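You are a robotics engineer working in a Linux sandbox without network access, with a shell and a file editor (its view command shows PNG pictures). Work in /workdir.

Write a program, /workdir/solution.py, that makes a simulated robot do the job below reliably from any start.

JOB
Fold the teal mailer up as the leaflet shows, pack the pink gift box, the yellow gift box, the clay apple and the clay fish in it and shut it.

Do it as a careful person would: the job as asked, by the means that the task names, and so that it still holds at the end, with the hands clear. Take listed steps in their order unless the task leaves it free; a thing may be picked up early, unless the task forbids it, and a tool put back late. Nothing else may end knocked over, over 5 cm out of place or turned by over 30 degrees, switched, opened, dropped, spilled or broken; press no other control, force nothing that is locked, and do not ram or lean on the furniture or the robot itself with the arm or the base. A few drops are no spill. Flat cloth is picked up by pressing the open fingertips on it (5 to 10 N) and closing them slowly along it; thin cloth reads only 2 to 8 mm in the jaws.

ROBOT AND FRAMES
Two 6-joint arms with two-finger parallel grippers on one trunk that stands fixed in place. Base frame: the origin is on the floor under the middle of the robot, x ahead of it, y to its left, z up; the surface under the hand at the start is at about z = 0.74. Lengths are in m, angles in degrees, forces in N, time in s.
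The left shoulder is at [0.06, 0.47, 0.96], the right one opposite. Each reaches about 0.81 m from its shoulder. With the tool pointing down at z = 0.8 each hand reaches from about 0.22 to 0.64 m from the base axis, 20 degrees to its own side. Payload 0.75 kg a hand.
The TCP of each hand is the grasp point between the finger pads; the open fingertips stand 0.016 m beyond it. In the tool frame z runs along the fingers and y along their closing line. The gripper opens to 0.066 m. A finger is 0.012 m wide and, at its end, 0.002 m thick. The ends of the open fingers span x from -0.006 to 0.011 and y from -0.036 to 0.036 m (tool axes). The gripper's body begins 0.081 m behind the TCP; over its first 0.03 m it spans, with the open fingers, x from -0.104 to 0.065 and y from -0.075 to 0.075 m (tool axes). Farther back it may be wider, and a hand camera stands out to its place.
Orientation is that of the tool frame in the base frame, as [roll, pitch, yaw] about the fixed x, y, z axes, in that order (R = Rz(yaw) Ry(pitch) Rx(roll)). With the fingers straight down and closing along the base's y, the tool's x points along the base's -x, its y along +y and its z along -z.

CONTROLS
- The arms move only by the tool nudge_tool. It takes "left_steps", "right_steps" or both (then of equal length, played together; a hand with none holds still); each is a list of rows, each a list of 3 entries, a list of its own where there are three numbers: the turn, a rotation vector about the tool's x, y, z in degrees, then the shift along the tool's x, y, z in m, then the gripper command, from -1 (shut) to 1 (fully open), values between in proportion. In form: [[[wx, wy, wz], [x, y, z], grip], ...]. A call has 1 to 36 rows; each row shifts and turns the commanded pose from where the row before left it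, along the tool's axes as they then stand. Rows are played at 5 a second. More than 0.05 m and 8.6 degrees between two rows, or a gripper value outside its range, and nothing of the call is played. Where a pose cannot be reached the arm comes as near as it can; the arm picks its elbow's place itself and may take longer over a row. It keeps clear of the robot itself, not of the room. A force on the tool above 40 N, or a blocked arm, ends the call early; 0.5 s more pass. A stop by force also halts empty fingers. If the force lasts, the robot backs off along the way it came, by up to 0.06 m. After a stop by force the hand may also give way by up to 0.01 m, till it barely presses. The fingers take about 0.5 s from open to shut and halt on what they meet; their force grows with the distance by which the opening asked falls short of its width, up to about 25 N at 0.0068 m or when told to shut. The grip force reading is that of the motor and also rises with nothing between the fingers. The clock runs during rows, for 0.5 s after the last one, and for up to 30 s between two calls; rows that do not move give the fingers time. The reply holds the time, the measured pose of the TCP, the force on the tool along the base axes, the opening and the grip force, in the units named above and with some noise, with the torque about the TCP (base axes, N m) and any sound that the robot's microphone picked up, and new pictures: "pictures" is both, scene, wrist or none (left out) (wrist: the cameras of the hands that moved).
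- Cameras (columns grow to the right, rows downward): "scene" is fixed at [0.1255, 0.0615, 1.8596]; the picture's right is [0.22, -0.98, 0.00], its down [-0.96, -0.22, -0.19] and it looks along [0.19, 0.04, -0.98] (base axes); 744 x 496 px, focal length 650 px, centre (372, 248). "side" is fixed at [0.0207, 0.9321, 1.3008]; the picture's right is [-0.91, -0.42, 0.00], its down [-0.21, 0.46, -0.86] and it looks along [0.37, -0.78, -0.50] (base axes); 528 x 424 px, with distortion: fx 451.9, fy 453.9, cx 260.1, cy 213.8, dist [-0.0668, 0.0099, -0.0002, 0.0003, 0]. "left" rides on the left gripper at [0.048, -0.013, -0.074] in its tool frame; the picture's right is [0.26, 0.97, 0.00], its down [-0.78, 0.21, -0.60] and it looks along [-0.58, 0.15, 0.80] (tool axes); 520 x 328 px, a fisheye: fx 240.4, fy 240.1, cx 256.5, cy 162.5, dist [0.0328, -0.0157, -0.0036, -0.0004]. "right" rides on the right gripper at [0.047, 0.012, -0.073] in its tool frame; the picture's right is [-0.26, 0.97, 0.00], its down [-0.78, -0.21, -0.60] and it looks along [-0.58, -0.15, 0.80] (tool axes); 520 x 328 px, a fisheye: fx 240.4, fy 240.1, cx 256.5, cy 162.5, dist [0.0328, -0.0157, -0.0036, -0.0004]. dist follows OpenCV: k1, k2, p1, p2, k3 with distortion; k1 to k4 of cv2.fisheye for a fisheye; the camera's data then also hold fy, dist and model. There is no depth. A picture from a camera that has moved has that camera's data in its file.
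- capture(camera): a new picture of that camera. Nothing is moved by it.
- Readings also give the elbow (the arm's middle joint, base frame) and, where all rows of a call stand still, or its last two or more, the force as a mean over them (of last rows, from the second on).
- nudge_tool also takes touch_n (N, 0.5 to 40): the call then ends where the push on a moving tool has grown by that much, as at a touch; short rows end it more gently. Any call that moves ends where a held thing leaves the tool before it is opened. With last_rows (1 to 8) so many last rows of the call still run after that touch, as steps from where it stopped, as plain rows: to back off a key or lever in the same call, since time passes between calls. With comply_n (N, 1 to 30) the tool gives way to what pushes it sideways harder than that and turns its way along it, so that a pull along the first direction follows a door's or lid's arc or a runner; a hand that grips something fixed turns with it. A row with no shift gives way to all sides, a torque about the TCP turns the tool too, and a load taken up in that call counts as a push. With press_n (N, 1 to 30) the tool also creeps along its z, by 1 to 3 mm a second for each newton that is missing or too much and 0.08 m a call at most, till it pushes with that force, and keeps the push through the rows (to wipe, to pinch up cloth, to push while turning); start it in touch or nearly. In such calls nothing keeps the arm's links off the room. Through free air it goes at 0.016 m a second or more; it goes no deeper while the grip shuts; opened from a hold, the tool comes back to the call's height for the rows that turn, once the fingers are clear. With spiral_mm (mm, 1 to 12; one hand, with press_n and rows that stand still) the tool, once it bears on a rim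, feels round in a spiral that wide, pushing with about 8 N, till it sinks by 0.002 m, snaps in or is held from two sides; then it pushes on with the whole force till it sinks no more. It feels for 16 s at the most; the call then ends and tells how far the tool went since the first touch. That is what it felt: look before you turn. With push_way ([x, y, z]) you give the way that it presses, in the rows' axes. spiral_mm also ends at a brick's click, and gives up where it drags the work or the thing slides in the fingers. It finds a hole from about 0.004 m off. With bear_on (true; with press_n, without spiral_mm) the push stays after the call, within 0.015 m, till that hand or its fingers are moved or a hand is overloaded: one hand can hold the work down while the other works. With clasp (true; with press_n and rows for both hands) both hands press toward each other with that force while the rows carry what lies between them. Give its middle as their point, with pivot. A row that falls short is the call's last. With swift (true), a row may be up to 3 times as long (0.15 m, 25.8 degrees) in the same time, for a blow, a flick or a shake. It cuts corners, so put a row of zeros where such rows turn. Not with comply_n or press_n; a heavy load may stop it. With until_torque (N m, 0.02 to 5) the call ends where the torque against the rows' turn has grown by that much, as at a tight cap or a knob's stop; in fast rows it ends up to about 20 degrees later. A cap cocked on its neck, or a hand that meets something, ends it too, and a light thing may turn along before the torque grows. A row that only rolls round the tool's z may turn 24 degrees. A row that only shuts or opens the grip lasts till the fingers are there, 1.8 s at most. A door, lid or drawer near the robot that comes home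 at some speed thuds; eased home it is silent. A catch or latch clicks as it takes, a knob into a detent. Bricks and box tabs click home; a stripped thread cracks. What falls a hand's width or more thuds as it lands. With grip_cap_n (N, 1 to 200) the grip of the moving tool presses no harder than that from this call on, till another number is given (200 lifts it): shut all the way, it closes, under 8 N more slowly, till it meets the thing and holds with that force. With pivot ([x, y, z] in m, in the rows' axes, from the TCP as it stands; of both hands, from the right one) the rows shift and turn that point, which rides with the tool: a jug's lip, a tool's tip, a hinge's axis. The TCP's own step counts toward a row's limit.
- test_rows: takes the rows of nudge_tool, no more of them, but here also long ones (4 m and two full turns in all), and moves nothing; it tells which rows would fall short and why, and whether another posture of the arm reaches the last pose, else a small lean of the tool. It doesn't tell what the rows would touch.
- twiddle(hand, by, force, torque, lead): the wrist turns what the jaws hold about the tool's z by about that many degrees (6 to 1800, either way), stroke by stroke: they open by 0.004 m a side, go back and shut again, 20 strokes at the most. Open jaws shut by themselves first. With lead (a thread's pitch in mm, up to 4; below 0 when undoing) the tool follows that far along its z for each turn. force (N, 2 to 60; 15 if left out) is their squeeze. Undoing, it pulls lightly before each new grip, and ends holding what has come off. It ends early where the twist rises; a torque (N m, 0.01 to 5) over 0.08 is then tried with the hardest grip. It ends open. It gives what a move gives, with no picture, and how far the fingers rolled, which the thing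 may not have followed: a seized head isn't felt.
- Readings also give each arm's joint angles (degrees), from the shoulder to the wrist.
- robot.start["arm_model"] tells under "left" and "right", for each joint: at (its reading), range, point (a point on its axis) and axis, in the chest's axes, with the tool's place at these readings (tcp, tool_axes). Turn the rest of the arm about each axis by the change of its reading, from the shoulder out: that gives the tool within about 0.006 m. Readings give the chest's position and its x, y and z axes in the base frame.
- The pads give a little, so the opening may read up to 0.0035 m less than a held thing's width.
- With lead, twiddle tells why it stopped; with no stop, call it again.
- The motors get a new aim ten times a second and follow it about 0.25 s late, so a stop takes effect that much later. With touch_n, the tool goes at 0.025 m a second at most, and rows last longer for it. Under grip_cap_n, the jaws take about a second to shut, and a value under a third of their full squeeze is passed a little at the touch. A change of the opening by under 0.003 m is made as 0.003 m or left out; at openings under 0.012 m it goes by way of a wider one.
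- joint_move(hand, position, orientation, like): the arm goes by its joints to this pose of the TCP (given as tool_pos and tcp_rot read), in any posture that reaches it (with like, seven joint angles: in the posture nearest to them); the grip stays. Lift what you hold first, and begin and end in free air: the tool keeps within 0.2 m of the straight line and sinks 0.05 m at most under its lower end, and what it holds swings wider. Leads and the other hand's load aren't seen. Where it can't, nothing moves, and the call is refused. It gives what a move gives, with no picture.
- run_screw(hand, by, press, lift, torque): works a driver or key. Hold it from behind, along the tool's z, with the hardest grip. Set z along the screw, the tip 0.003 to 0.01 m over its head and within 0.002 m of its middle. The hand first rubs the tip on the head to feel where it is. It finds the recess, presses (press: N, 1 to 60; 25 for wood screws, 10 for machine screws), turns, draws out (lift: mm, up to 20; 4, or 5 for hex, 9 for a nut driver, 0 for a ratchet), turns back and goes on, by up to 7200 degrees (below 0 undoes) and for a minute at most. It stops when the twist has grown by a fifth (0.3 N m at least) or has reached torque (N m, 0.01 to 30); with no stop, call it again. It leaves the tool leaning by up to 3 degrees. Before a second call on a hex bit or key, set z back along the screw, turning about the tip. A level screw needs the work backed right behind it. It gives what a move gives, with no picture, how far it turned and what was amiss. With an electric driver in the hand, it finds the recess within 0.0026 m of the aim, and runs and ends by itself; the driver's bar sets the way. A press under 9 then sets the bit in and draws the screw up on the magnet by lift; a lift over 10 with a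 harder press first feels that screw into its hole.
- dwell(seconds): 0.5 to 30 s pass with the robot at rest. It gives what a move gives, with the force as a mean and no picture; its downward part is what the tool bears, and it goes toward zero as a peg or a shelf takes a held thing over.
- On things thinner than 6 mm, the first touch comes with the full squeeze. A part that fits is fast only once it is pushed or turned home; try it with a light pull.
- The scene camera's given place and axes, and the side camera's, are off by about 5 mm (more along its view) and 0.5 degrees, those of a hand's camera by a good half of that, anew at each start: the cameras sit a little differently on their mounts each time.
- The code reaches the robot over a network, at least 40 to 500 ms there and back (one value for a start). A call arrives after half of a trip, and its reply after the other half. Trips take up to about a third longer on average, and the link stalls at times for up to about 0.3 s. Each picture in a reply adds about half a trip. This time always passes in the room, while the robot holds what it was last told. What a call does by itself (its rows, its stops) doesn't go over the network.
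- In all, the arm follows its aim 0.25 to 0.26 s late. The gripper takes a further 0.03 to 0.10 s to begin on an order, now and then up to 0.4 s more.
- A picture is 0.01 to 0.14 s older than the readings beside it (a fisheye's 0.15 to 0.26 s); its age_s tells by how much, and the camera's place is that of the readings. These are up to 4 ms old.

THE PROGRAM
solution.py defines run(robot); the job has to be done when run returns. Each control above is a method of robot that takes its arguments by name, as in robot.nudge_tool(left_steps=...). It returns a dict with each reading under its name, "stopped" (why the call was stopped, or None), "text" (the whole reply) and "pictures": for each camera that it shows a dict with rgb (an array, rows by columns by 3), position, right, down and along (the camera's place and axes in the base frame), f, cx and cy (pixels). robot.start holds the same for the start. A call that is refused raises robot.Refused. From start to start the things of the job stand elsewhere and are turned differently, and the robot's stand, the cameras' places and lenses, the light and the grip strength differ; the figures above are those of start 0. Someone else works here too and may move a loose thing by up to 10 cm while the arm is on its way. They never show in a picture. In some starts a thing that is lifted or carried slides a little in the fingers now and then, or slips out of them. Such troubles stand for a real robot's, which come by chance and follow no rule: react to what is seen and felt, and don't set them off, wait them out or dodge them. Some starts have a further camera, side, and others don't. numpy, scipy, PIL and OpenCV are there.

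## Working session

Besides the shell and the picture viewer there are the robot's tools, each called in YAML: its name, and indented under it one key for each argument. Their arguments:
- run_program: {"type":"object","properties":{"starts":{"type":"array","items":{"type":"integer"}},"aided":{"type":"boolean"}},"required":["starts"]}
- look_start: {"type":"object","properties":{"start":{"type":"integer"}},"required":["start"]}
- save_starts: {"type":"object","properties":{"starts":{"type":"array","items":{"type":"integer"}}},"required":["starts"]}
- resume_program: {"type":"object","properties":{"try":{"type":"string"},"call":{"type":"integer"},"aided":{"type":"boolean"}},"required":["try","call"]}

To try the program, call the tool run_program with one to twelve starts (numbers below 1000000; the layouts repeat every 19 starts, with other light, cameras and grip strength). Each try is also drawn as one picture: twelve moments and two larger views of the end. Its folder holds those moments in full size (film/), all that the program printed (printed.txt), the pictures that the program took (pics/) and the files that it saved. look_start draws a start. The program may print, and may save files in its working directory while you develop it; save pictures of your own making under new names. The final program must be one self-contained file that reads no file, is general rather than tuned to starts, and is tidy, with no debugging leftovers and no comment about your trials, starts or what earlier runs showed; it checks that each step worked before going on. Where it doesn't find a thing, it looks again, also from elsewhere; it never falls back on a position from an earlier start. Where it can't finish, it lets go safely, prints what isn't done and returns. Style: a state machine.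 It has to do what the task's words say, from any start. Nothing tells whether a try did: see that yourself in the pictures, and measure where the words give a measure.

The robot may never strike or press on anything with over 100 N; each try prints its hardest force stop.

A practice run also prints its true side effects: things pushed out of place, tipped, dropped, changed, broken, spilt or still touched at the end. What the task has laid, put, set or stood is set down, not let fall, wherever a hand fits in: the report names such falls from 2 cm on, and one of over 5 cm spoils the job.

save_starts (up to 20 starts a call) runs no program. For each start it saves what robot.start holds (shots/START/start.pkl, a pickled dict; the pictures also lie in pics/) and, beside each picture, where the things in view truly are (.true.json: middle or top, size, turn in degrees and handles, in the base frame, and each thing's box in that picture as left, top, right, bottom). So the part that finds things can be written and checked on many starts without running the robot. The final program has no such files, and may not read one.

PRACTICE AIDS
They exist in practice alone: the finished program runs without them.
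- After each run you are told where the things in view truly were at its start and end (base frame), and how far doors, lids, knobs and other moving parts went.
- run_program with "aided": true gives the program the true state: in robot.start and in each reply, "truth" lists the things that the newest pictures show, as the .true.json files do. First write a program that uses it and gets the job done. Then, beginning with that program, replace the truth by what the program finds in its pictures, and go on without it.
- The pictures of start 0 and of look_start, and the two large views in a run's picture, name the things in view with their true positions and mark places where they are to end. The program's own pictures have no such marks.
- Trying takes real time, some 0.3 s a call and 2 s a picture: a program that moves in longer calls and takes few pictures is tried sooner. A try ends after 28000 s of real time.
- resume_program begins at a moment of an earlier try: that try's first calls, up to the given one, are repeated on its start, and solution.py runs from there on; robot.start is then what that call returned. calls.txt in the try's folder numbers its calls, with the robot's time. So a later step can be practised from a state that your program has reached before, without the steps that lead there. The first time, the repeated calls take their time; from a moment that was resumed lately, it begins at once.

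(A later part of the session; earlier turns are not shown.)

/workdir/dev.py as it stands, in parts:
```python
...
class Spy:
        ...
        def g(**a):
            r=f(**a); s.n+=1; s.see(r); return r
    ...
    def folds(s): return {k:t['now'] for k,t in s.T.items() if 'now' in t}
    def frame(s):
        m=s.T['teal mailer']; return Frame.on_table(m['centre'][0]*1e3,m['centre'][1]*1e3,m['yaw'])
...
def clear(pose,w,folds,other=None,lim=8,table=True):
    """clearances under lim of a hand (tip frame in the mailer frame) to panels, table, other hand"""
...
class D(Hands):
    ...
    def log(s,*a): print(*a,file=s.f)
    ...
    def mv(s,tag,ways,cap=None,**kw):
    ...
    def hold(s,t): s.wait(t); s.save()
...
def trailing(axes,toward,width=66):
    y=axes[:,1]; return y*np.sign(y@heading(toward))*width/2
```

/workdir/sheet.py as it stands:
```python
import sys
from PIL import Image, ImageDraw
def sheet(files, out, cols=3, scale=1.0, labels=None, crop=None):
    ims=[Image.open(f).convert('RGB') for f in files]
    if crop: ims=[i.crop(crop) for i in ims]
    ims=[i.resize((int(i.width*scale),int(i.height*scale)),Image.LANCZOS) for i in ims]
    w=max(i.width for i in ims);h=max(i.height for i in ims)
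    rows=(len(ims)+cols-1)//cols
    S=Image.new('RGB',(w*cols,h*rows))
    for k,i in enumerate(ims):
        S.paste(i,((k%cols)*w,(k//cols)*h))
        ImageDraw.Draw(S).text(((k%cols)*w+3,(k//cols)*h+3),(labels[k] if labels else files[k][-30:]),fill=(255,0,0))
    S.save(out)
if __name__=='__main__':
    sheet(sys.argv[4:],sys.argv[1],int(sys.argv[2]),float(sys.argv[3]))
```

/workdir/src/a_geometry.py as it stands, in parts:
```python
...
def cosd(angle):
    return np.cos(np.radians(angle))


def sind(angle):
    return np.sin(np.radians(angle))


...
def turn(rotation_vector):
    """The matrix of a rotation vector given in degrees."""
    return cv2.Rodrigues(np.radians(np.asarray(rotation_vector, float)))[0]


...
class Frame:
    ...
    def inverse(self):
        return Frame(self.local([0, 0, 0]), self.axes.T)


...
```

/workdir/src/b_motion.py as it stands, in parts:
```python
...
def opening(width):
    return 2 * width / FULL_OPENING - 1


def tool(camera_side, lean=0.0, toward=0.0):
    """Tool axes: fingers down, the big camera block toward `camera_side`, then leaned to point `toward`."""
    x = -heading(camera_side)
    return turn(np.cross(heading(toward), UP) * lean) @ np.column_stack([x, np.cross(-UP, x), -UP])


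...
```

resume_program:
  try: "021_start14"
  call: 23
  aided: true

```text
start 14: the program ran to its end; ended at 99 s after 27 calls; force stops 0; side effects: mailer is still touched; picture: runs/022_start14/film.png
truly, at the start (base frame, m): teal mailer middle [0.339, 0.064, 0.741], turned -83.0 degrees; pink gift box middle [0.525, -0.199, 0.749], turned 72.0 degrees; teal mailer inside top [0.343, 0.064, 0.743], turned -83.0 degrees; yellow gift box middle [0.371, -0.387, 0.749], turned -4.0 degrees; clay apple middle [0.308, 0.327, 0.749], turned -77.0 degrees; clay fish middle [0.536, 0.374, 0.75], turned 1.0 degrees; teal mailer left back ear middle [0.413, 0.189, 0.741], turned to 0.0 degrees (shut 90.0, open 0.0); teal mailer left inner wall middle [0.318, 0.251, 0.741], turned to 0.0 degrees (shut 90.0, open 0.0); teal mailer left wall top middle [0.321, 0.219, 0.741], turned to 0.0 degrees (shut 90.0, open 0.0); teal mailer left outer wall middle [0.325, 0.186, 0.741], turned to -0.0 degrees (shut 90.0, open 0.0); teal mailer left lid wing middle [0.503, 0.187, 0.741], turned to 0.0 degrees (shut 90.0, open 0.0); teal mailer right front ear middle [0.266, -0.062, 0.741], turned to -0.0 degrees (shut 90.0, open 0.0); teal mailer right outer wall middle [0.353, -0.059, 0.741], turned to -0.0 degrees (shut 90.0, open 0.0); teal mailer right wall top middle [0.357, -0.091, 0.741], turned to 0.0 degrees (shut 90.0, open 0.0); teal mailer back wall middle [0.427, 0.074, 0.741], turned to -0.0 degrees (shut 90.0, open 0.0); teal mailer right inner wall middle [0.36, -0.123, 0.741], turned to 0.0 degrees (shut 90.0, open 0.0)
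truly, at the end (base frame, m): teal mailer middle [0.373, 0.01, 0.741], turned -89.0 degrees; pink gift box middle [0.525, -0.199, 0.749], turned 72.0 degrees; teal mailer inside top [0.377, 0.01, 0.743], turned -89.0 degrees; yellow gift box middle [0.371, -0.387, 0.749], turned -4.0 degrees; clay apple middle [0.308, 0.327, 0.749], turned -77.0 degrees; clay fish middle [0.536, 0.374, 0.75], turned 1.0 degrees; teal mailer right back ear middle [0.457, -0.103, 0.761], turned to 21.7 degrees (shut 90.0, open 0.0); teal mailer back wall middle [0.46, 0.011, 0.752], turned to 20.9 degrees (shut 90.0, open 0.0); teal mailer right wall top middle [0.375, -0.146, 0.742], turned to 0.1 degrees (shut 90.0, open 0.0); teal mailer left outer wall middle [0.371, 0.133, 0.742], turned to 0.2 degrees (shut 90.0, open 0.0); teal mailer right outer wall middle [0.375, -0.113, 0.742], turned to 0.0 degrees (shut 90.0, open 0.0); teal mailer right inner wall middle [0.376, -0.179, 0.742], turned to -0.0 degrees (shut 90.0, open 0.0); teal mailer front wall middle [0.286, 0.008, 0.751], turned to 18.8 degrees (shut 90.0, open 0.0); teal mailer left back ear middle [0.457, 0.127, 0.752], turned to 0.1 degrees (shut 90.0, open 0.0); teal mailer left wall top middle [0.371, 0.165, 0.742], turned to 0.1 degrees (shut 90.0, open 0.0); teal mailer left front ear middle [0.286, 0.124, 0.751], turned to 0.0 degrees (shut 90.0, open 0.0)
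truly, parts that move: teal mailer left back ear turns from 90 (shut) to 0 (open) degrees: 0 at the start, 0 to 0.1 on the way, 0.1 at the end; teal mailer left inner wall turns from 90 (shut) to 0 (open) degrees: 0 at the start, 0 to 0 on the way, 0 at the end; teal mailer left wall top turns from 90 (shut) to 0 (open) degrees: 0 at the start, 0 to 0.1 on the way, 0.1 at the end; teal mailer left outer wall turns from 90 (shut) to 0 (open) degrees: -0 at the start, -0 to 0.2 on the way, 0.2 at the end; teal mailer left lid wing turns from 90 (shut) to 0 (open) degrees: 0 at the start, 0 to 0 on the way, 0 at the end; teal mailer right front ear turns from 90 (shut) to 0 (open) degrees: -0 at the start, -0 to 45.2 on the way, 22.4 at the end; teal mailer right outer wall turns from 90 (shut) to 0 (open) degrees: -0 at the start, -0 to -0 on the way, 0 at the end; teal mailer right wall top turns from 90 (shut) to 0 (open) degrees: 0 at the start, 0 to 0.1 on the way, 0.1 at the end
```

```bash
cd /workdir; ./lg "" 190; r=$(ls -d runs/* | tail -1); python3 sheet.py view/a.png 4 0.75 $(ls $r/pics/*.png)
```

```text
/workdir/runs/022_start14
24 shut R[94,-99,8] e[-1,1,1] F[-1,1,-4] w2 | M[372,9,741] y-89 t0 F=5 rfe=45  
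26 arc12 R[95,-96,16] e[0,2,1] F[3,-1,-6] w2 | M[372,9,742] y-89 t0 F=16 rfe=45  
28 arc25 R[96,-92,25] e[1,2,1] F[5,-2,-6] w2 | M[373,9,742] y-89 t1 F=28 rfe=45  
30 arc38 R[95,-86,31] e[0,2,1] F[7,-6,-7] w2 | M[373,9,742] y-89 t1 F=41 rfe=45  
33 back R[142,-72,72] e[-3,0,3] F[-1,1,-1] w14 | M[374,10,741] y-89 t0 F=19 rfe=22  
35 go R[132,98,24] e[1,-2,-1] F[1,-2,0] w66  
36 in R[77,102,24] e[3,2,-1] F[3,-3,1] w66 | M[374,10,741] y-89 t0 F=19 rbe=37  
38 shut R[95,104,8] e[0,4,2] F[0,1,-1] w2 | M[375,11,741] y-88 t0 K=3 F=19 rbe=45  
40 arc12 R[96,103,16] e[1,5,1] F[-2,7,-6] w2 | M[374,11,741] y-88 t0 K=13 F=19 rbe=45  
42 arc25 R[96,98,24] e[1,4,1] F[-3,6,-8] w2 | M[374,10,741] y-89 t0 K=25 F=19 rbe=45  
44 arc40 R[97,91,32] e[2,4,0] F[-2,5,-8] w2 | M[374,10,741] y-89 t0 K=39 F=19 rbe=45  
46 arc55 R[97,81,39] e[2,3,1] F[0,2,-5] w2 | M[373,10,741] y-89 t0 K=53 F=19 rbe=45  
49 back R[143,52,73] e[-2,0,4] F[-1,3,-1] w14 | M[373,10,741] y-89 t0 K=21 F=19 rbe=22  
```

View /workdir/view/a.png

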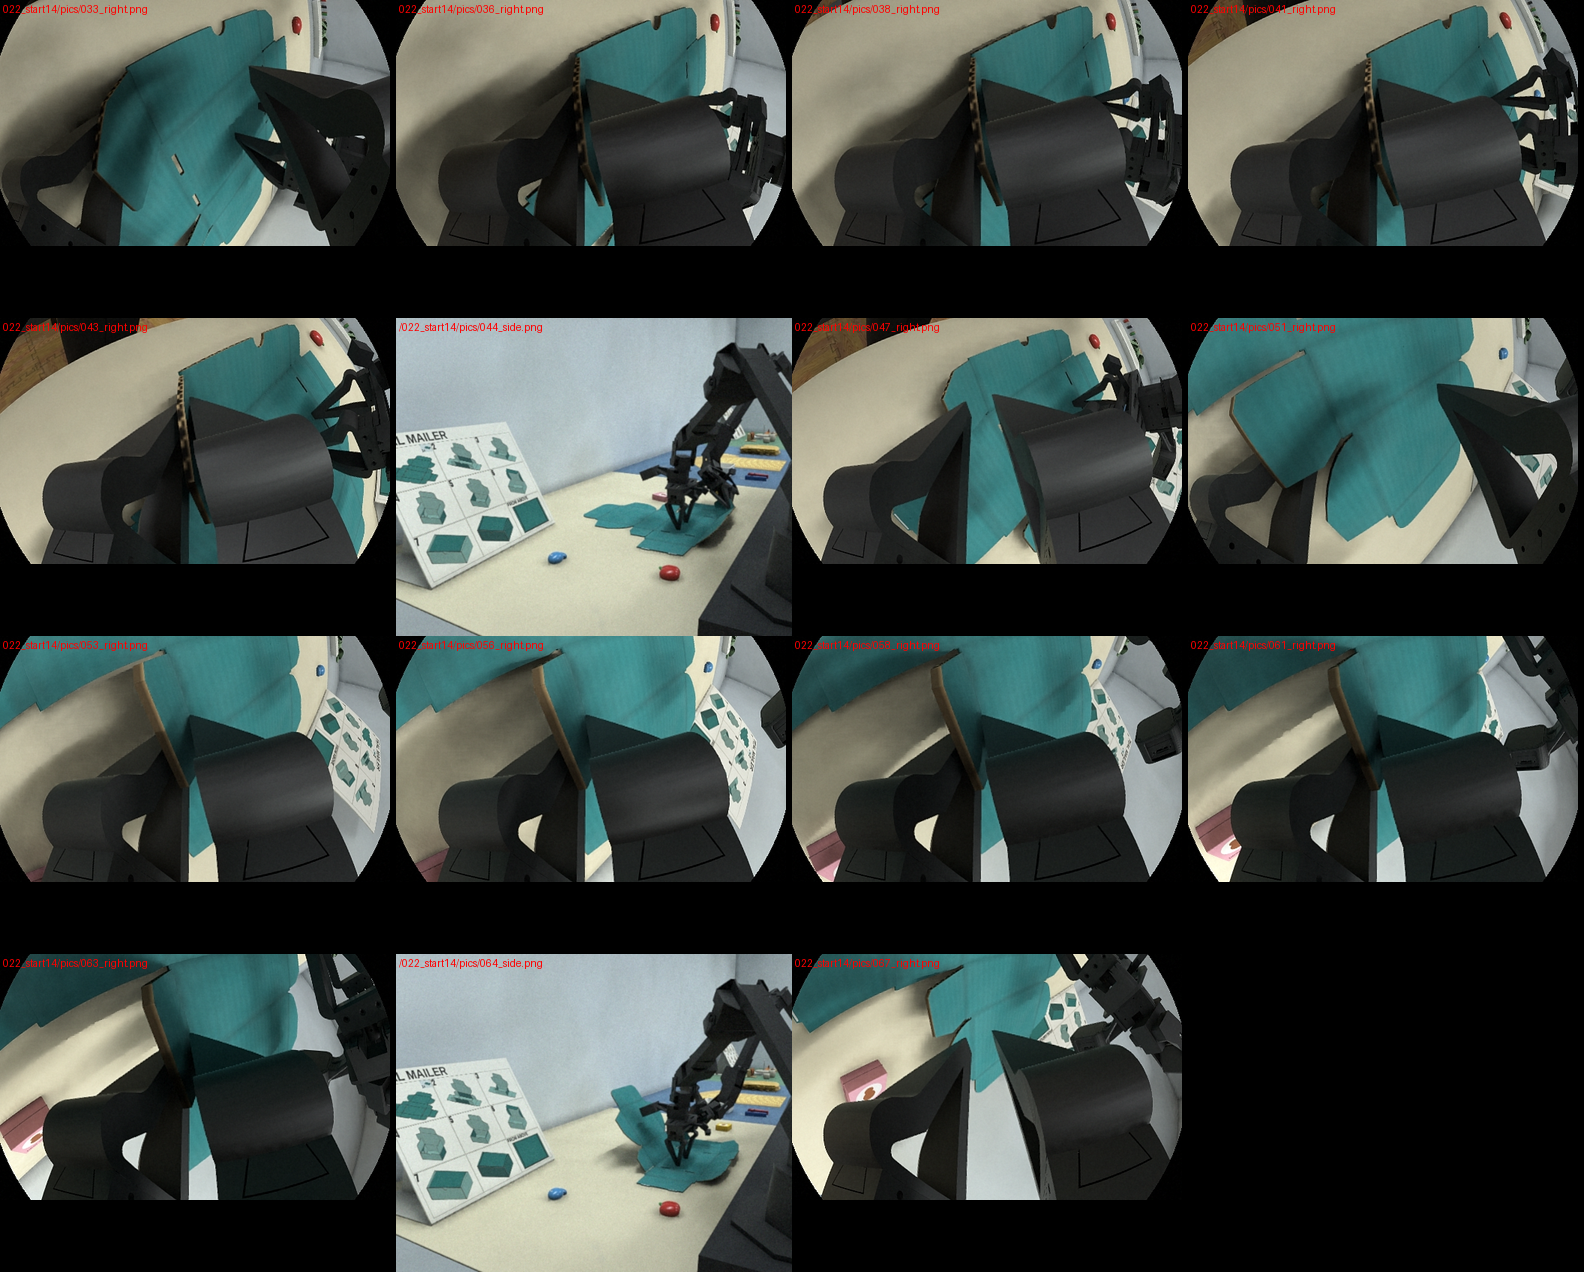

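```bash
cd /workdir
cat > solution.py <<'E'
import sys; sys.path.insert(0,'/workdir')
from dev import *
V=vec; Z=V(0,0,0)
def run(robot):
    d=D(robot,14,('022',50)); d.F=d.robot.frame()
    def chk(tag,folds,w=66):
        fo=d.robot.folds(); fo.update(folds); I=d.F.inverse()
        d.log('   ',tag,'R:',clear(I@d.arms[1].goal,w,fo,(I@d.arms[-1].goal,d.arms[-1].width),lim=5),' L:',clear(I@d.arms[-1].goal,d.arms[-1].width,fo,lim=5,table=False))
    RH=tool(0,35,0)
    d.mv('up',{-1:[Way(V(-25,8,70),push=Z)],1:[Way(V(170,20,130))]})
    R=turn([10,0,0])@tool(180,30,180); f=lambda v,z:V(45,v,z)+trailing(R,90)
    d.mv('a',{-1:[Way(V(-50,30,60),RH,opening(44))],1:[Way(f(-124,90),R,OPEN)]},by_joints=True)
    d.mv('dn',{-1:[Way(V(-50,30,20)),Way(V(-50,30,6),push=V(0,0,-14))],1:[Way(f(-124,30)),Way(f(-122,9))]},step=20,cap='right'); chk('',{})
    d.mv('push',{1:[Way(f(-108,10)),Way(f(-95,24)),Way(f(-80,36)),Way(f(-61,42))]},step=5,cap='right'); chk('',{})
    arc=lambda a,r=42:f(-59-r*cosd(a)-2*sind(a),1.5+r*sind(a)-2*cosd(a)+3)
    d.mv('over',{1:[Way(arc(a)) for a in(105,120,135,150)]},step=6,cap='right'); chk('',{})
    d.hold(10)
    d.mv('back',{1:[Way(arc(a)) for a in(135,120,105,90,75,60)]+[Way(f(-90,100))]},step=12,cap='right')
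    R=turn([-10,0,0])@tool(180,45,180); g=lambda p:V(*p)+trailing(R,270)
    d.mv('a',{-1:[Way(V(-50,30,60),push=Z),Way(V(-45,-3,60),grip=opening(60)),Way(V(-45,-3,20)),Way(V(-45,-3,6),push=V(0,0,-14))],1:[Way(V(140,0,140)),Way(g((125,222,110)),R)]})
    # contact: the wing's top edge at r=157
    def wing(a,r=157,under=14):
        c=V(108,59+r*cosd(a),1.5+r*sind(a)); return g(c+V(0,2*sind(a),-2*cosd(a))+R[:,2]*under*1.4)
    d.mv('dn',{1:[Way(wing(21,168))]},step=15,cap='right'); chk('',{})
    d.mv('push',{1:[Way(wing(a,153)) for a in(22,30,40,50)]},step=8,cap='right'); chk('',{})
    d.mv('push',{1:[Way(wing(a,153)) for a in(60,70,80)]},step=8,cap='right side'); chk('',{})
E
```

```text
(no output)
```

resume_program:
  try: "022_start14"
  call: 50
  aided: true

```text
start 14: the program ran to its end; ended at 149 s after 19 calls; force stops 0; side effects: mailer is still touched; picture: runs/023_start14/film.png
truly, at the start (base frame, m): teal mailer middle [0.339, 0.064, 0.741], turned -83.0 degrees; pink gift box middle [0.525, -0.199, 0.749], turned 72.0 degrees; teal mailer inside top [0.343, 0.064, 0.743], turned -83.0 degrees; yellow gift box middle [0.371, -0.387, 0.749], turned -4.0 degrees; clay apple middle [0.308, 0.327, 0.749], turned -77.0 degrees; clay fish middle [0.536, 0.374, 0.75], turned 1.0 degrees; teal mailer left back ear middle [0.413, 0.189, 0.741], turned to 0.0 degrees (shut 90.0, open 0.0); teal mailer left inner wall middle [0.318, 0.251, 0.741], turned to 0.0 degrees (shut 90.0, open 0.0); teal mailer left wall top middle [0.321, 0.219, 0.741], turned to 0.0 degrees (shut 90.0, open 0.0); teal mailer left outer wall middle [0.325, 0.186, 0.741], turned to -0.0 degrees (shut 90.0, open 0.0); teal mailer left lid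 wing middle [0.503, 0.187, 0.741], turned to 0.0 degrees (shut 90.0, open 0.0); teal mailer right front ear middle [0.266, -0.062, 0.741], turned to -0.0 degrees (shut 90.0, open 0.0); teal mailer right outer wall middle [0.353, -0.059, 0.741], turned to -0.0 degrees (shut 90.0, open 0.0); teal mailer right wall top middle [0.357, -0.091, 0.741], turned to 0.0 degrees (shut 90.0, open 0.0); teal mailer back wall middle [0.427, 0.074, 0.741], turned to -0.0 degrees (shut 90.0, open 0.0); teal mailer right inner wall middle [0.36, -0.123, 0.741], turned to 0.0 degrees (shut 90.0, open 0.0)
truly, at the end (base frame, m): teal mailer middle [0.388, 0.011, 0.741], turned -81.0 degrees; pink gift box middle [0.525, -0.199, 0.749], turned 72.0 degrees; teal mailer inside top [0.392, 0.012, 0.743], turned -81.0 degrees; yellow gift box middle [0.371, -0.387, 0.749], turned -4.0 degrees; clay apple middle [0.308, 0.327, 0.749], turned -77.0 degrees; clay fish middle [0.536, 0.374, 0.75], turned 1.0 degrees; teal mailer left outer wall middle [0.37, 0.133, 0.742], turned to 0.2 degrees (shut 90.0, open 0.0); teal mailer front wall middle [0.313, 0.0, 0.765], turned to 54.4 degrees (shut 90.0, open 0.0); teal mailer left front ear middle [0.296, 0.115, 0.764], turned to 0.0 degrees (shut 90.0, open 0.0); teal mailer left wall top middle [0.365, 0.165, 0.742], turned to 0.1 degrees (shut 90.0, open 0.0); teal mailer back wall middle [0.475, 0.024, 0.75], turned to 15.7 degrees (shut 90.0, open 0.0); teal mailer left back ear middle [0.456, 0.139, 0.749], turned to 0.1 degrees (shut 90.0, open 0.0); teal mailer left inner wall middle [0.36, 0.197, 0.742], turned to -0.0 degrees (shut 90.0, open 0.0); teal mailer right back ear middle [0.488, -0.089, 0.758], turned to 21.7 degrees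 (shut 90.0, open 0.0); teal mailer right outer wall middle [0.407, -0.11, 0.742], turned to 0.0 degrees (shut 90.0, open 0.0); teal mailer right front ear middle [0.339, -0.112, 0.77], turned to 22.2 degrees (shut 90.0, open 0.0)
truly, parts that move: teal mailer left back ear turns from 90 (shut) to 0 (open) degrees: 0 at the start, 0 to 0.1 on the way, 0.1 at the end; teal mailer left inner wall turns from 90 (shut) to 0 (open) degrees: 0 at the start, 0 to 0 on the way, -0 at the end; teal mailer left wall top turns from 90 (shut) to 0 (open) degrees: 0 at the start, 0 to 0.1 on the way, 0.1 at the end; teal mailer left outer wall turns from 90 (shut) to 0 (open) degrees: -0 at the start, -0 to 0.2 on the way, 0.2 at the end; teal mailer left lid wing turns from 90 (shut) to 0 (open) degrees: 0 at the start, 0 to 0.1 on the way, 0.1 at the end; teal mailer right front ear turns from 90 (shut) to 0 (open) degrees: -0 at the start, -0 to 45.2 on the way, 22.2 at the end; teal mailer right outer wall turns from 90 (shut) to 0 (open) degrees: -0 at the start, -0 to 0.1 on the way, 0 at the end; teal mailer right wall top turns from 90 (shut) to 0 (open) degrees: 0 at the start, 0 to 0.7 on the way, 0.7 at the end
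```

```bash
cd /workdir; ./lg "" 220; r=$(ls -d runs/* | tail -1); python3 sheet.py view/a.png 4 0.7 $(ls $r/pics/*.png | tail -8)
```

```text
/workdir/runs/023_start14
51 up L[-25,10,67] e[0,2,-3] F[3,2,-2] w66 R[171,21,133] e[1,1,3] F[0,2,-1] w14  
52 a L[-51,30,60] e[-1,0,0] F[-1,-2,0] w45 R[46,-90,97] e[1,2,1] F[1,-1,-1] w64  
53 dn L[-53,30,7] e[-3,0,1] F[-6,-6,22] w45 R[47,-88,16] e[2,2,1] F[1,-1,1] w64 | M[374,9,741] y-89 t0 K=21 F=19 rfe=22  
     R:   L: fin-1/B:1 fin+1/B:1 fin+1/K:2
55 push R[39,-42,46] e[-6,-14,-2] F[1,-4,0] w65 | M[375,9,741] y-89 t0 K=21 F=73 rfe=22  
     R: fin+1/F:-1  L: fin-1/B:1 fin+1/B:1 fin+1/K:2
57 over R[34,-9,35] e[-11,-18,2] F[1,-5,2] w65 | M[389,10,741] y-82 t0 K=21 F=95 rfe=22  
     R: fin+1/rfe:1 fin+1/F:1  L: fin-1/B:1 fin+1/B:1 fin+1/K:3
60 back R[44,-56,108] e[-1,1,2] F[-3,2,-1] w64 | M[391,10,741] y-81 t0 K=20 F=54 rfe=22  
62 a L[-48,-2,7] e[-3,1,1] F[-4,-3,20] w60 R[125,189,115] e[0,-1,0] F[-3,9,0] w64  
63 dn R[91,181,51] e[-3,-1,-1] F[0,2,-1] w64 | M[388,11,741] y-81 t0 K=17 F=54 rbe=22  
     R: fin-1/rw:-2 fin-1/L:5  L: fin-1/B:0 fin+1/B:0
65 push R[93,124,106] e[-1,0,-4] F[-3,8,-2] w64 | M[388,11,741] y-81 t0 K=16 F=54 rbe=22  
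     R:   L: fin-1/B:0 fin+1/B:0
67 push R[93,54,144] e[-1,1,0] F[-4,6,-2] w64 | M[388,11,741] y-81 t0 K=16 F=54 rbe=22 rfe=22  
     R:   L: fin-1/B:0 fin+1/B:0
```

View /workdir/view/a.png

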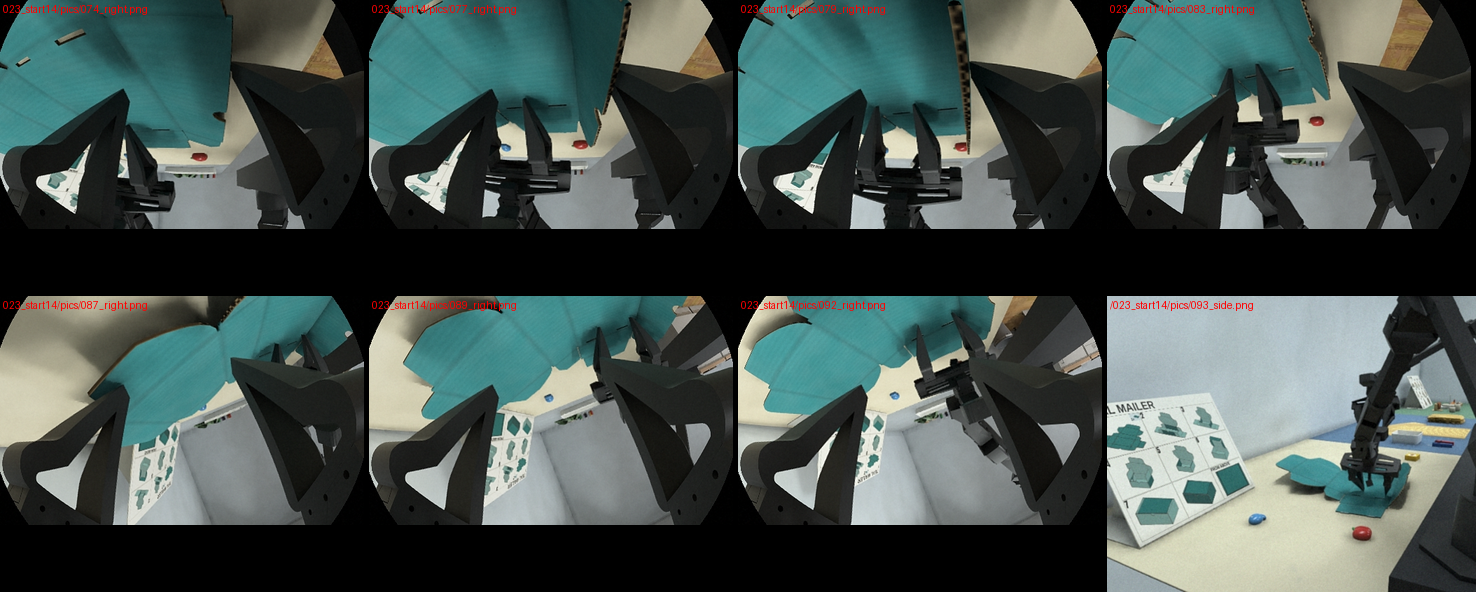

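```bash
cd /workdir && cat src/a_geometry.py
```

```text
"""Folds the teal mailer, packs four things into it and shuts it.

Lengths are in mm, angles in degrees unless said otherwise, forces in N. The mailer's frame lies on the
table under the middle of its base: u runs along the long side to the right, v toward the lid, z up.
"""
from collections import namedtuple

import cv2
import numpy as np
from scipy.ndimage import map_coordinates
from scipy.optimize import least_squares
from scipy.spatial.transform import Rotation

TABLE = 740.0
UP = np.array([0.0, 0.0, 1.0])


class Trouble(Exception):
    """A step did not work and cannot be put right."""


# ---------------------------------------------------------------- geometry

def vec(*values):
    return np.array(values, float)


def unit(v):
    return np.asarray(v, float) / np.linalg.norm(v)


def cosd(angle):
    return np.cos(np.radians(angle))


def sind(angle):
    return np.sin(np.radians(angle))


def wrap(angle, period=360.0):
    return (angle + period / 2) % period - period / 2


def heading(angle):
    return vec(cosd(angle), sind(angle), 0)


def bearing(v):
    return float(np.degrees(np.arctan2(v[1], v[0])))


def turn(rotation_vector):
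    """The matrix of a rotation vector given in degrees."""
    return cv2.Rodrigues(np.radians(np.asarray(rotation_vector, float)))[0]


def turn_vector(matrix):
    return Rotation.from_matrix(matrix).as_rotvec(degrees=True)


def about_y(angle):
    return turn([0, angle, 0])


def about_z(angle):
    return turn([0, 0, angle])


class Frame:
    """A rigid placement: calling it takes local points to the outer frame."""

    def __init__(self, origin=(0, 0, 0), axes=np.eye(3)):
        self.origin, self.axes = np.array(origin, float), np.array(axes, float)

    @classmethod
    def on_table(cls, x, y, yaw):
        return cls((x, y, TABLE), about_z(yaw))

    @property
    def yaw(self):
        return bearing(self.axes[:, 0])

    def __call__(self, points):
        return np.asarray(points, float) @ self.axes.T + self.origin

    def local(self, points):
        return (np.asarray(points, float) - self.origin) @ self.axes

    def __matmul__(self, inner):
        return Frame(self(inner.origin), self.axes @ inner.axes)

    def inverse(self):
        return Frame(self.local([0, 0, 0]), self.axes.T)


# ---------------------------------------------------------------- the mailer

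BOARD = 3.0
WALL_HINGE, LID_HINGE, TUCK_HINGE = 59.0, 118.2, 233.2
EAR_HINGE, WING_HINGE = 90.0, 82.0
OUTER_HINGE, TOP_HINGE, INNER_HINGE, INNER_END = 93.2, 152.2, 159.1, 215.7
EAR_END = 144.0
SIDES = {1: "right", -1: "left"}
ENDS = {-1: "front", 1: "back"}

Panel = namedtuple("Panel", "parent hinge outward outline")


def mailer_panels():
    """The panels of the flat blank, parents first: each turns up about a line through `hinge`."""
    def both_ways(half):
        return half + [(-u, v) for u, v in reversed(half)]

    def panel(parent, hinge, outward, outline, su=1, sv=1):
        flip = vec(su, sv, 1)
        points = np.array([(u, v, BOARD / 2) for u, v in outline]) * flip
        if cv2.contourArea(points[:, :2].astype(np.float32), oriented=True) < 0:
            points = points[::-1]
        return Panel(parent, vec(*hinge, BOARD / 2) * flip, vec(*outward, 0) * flip, points)

    panels = {"base": panel(None, (0, 0), (0, 0), both_ways([(OUTER_HINGE, -WALL_HINGE), (OUTER_HINGE, WALL_HINGE)]))}
    for end, name in ENDS.items():
        top = 117.5 if end < 0 else LID_HINGE
        panels[name] = panel("base", (0, WALL_HINGE), (0, 1), both_ways([(90, WALL_HINGE), (90, top)]), sv=end)
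    panels["lid"] = panel("back", (0, LID_HINGE), (0, 1), both_ways([(82.5, LID_HINGE), (82.5, TUCK_HINGE)]))
    panels["tuck"] = panel("lid", (0, TUCK_HINGE), (0, 1),
                           both_ways([(77, TUCK_HINGE), (77, 266), (75, 275), (67, 283.5), (57, 285.8)]))
    for s, side in SIDES.items():
        for end, name in ENDS.items():
            panels[f"{side} {name} ear"] = panel(name, (EAR_HINGE, 0), (1, 0), [
                (90, 62), (EAR_END, 64), (EAR_END, 99.5), (120, 113.5), (90, 116)], s, end)
        panels[f"{side} outer"] = panel("base", (OUTER_HINGE, 0), (1, 0), [
            (OUTER_HINGE, -60), (TOP_HINGE, -60), (TOP_HINGE, 60), (OUTER_HINGE, 60)], s)
        panels[f"{side} top"] = panel(f"{side} outer", (TOP_HINGE, 0), (1, 0), [
            (TOP_HINGE, -56), (INNER_HINGE, -56), (INNER_HINGE, 56), (TOP_HINGE, 56)], s)
        panels[f"{side} inner"] = panel(f"{side} top", (INNER_HINGE, 0), (1, 0), [
            (INNER_HINGE, -56), (INNER_END, -53), (INNER_END, 53), (INNER_HINGE, 56)], s)
        panels[f"{side} wing"] = panel("lid", (WING_HINGE, 0), (1, 0), [
            (82, 121), (102, 129.7), (114, 140.6), (124, 155.4), (132, 169.6), (132, 208.6), (82, 225.7)], s)
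    return panels


PANELS = mailer_panels()


def panel_frames(folds):
    """For each panel, the placement that takes its flat coordinates to the mailer's frame."""
    frames = {"base": Frame()}
    for name, panel in PANELS.items():
        if panel.parent:
            axes = turn(np.cross(panel.outward, UP) * folds.get(name, 0.0))
            frames[name] = frames[panel.parent] @ Frame(panel.hinge - axes @ panel.hinge, axes)
    return frames
```

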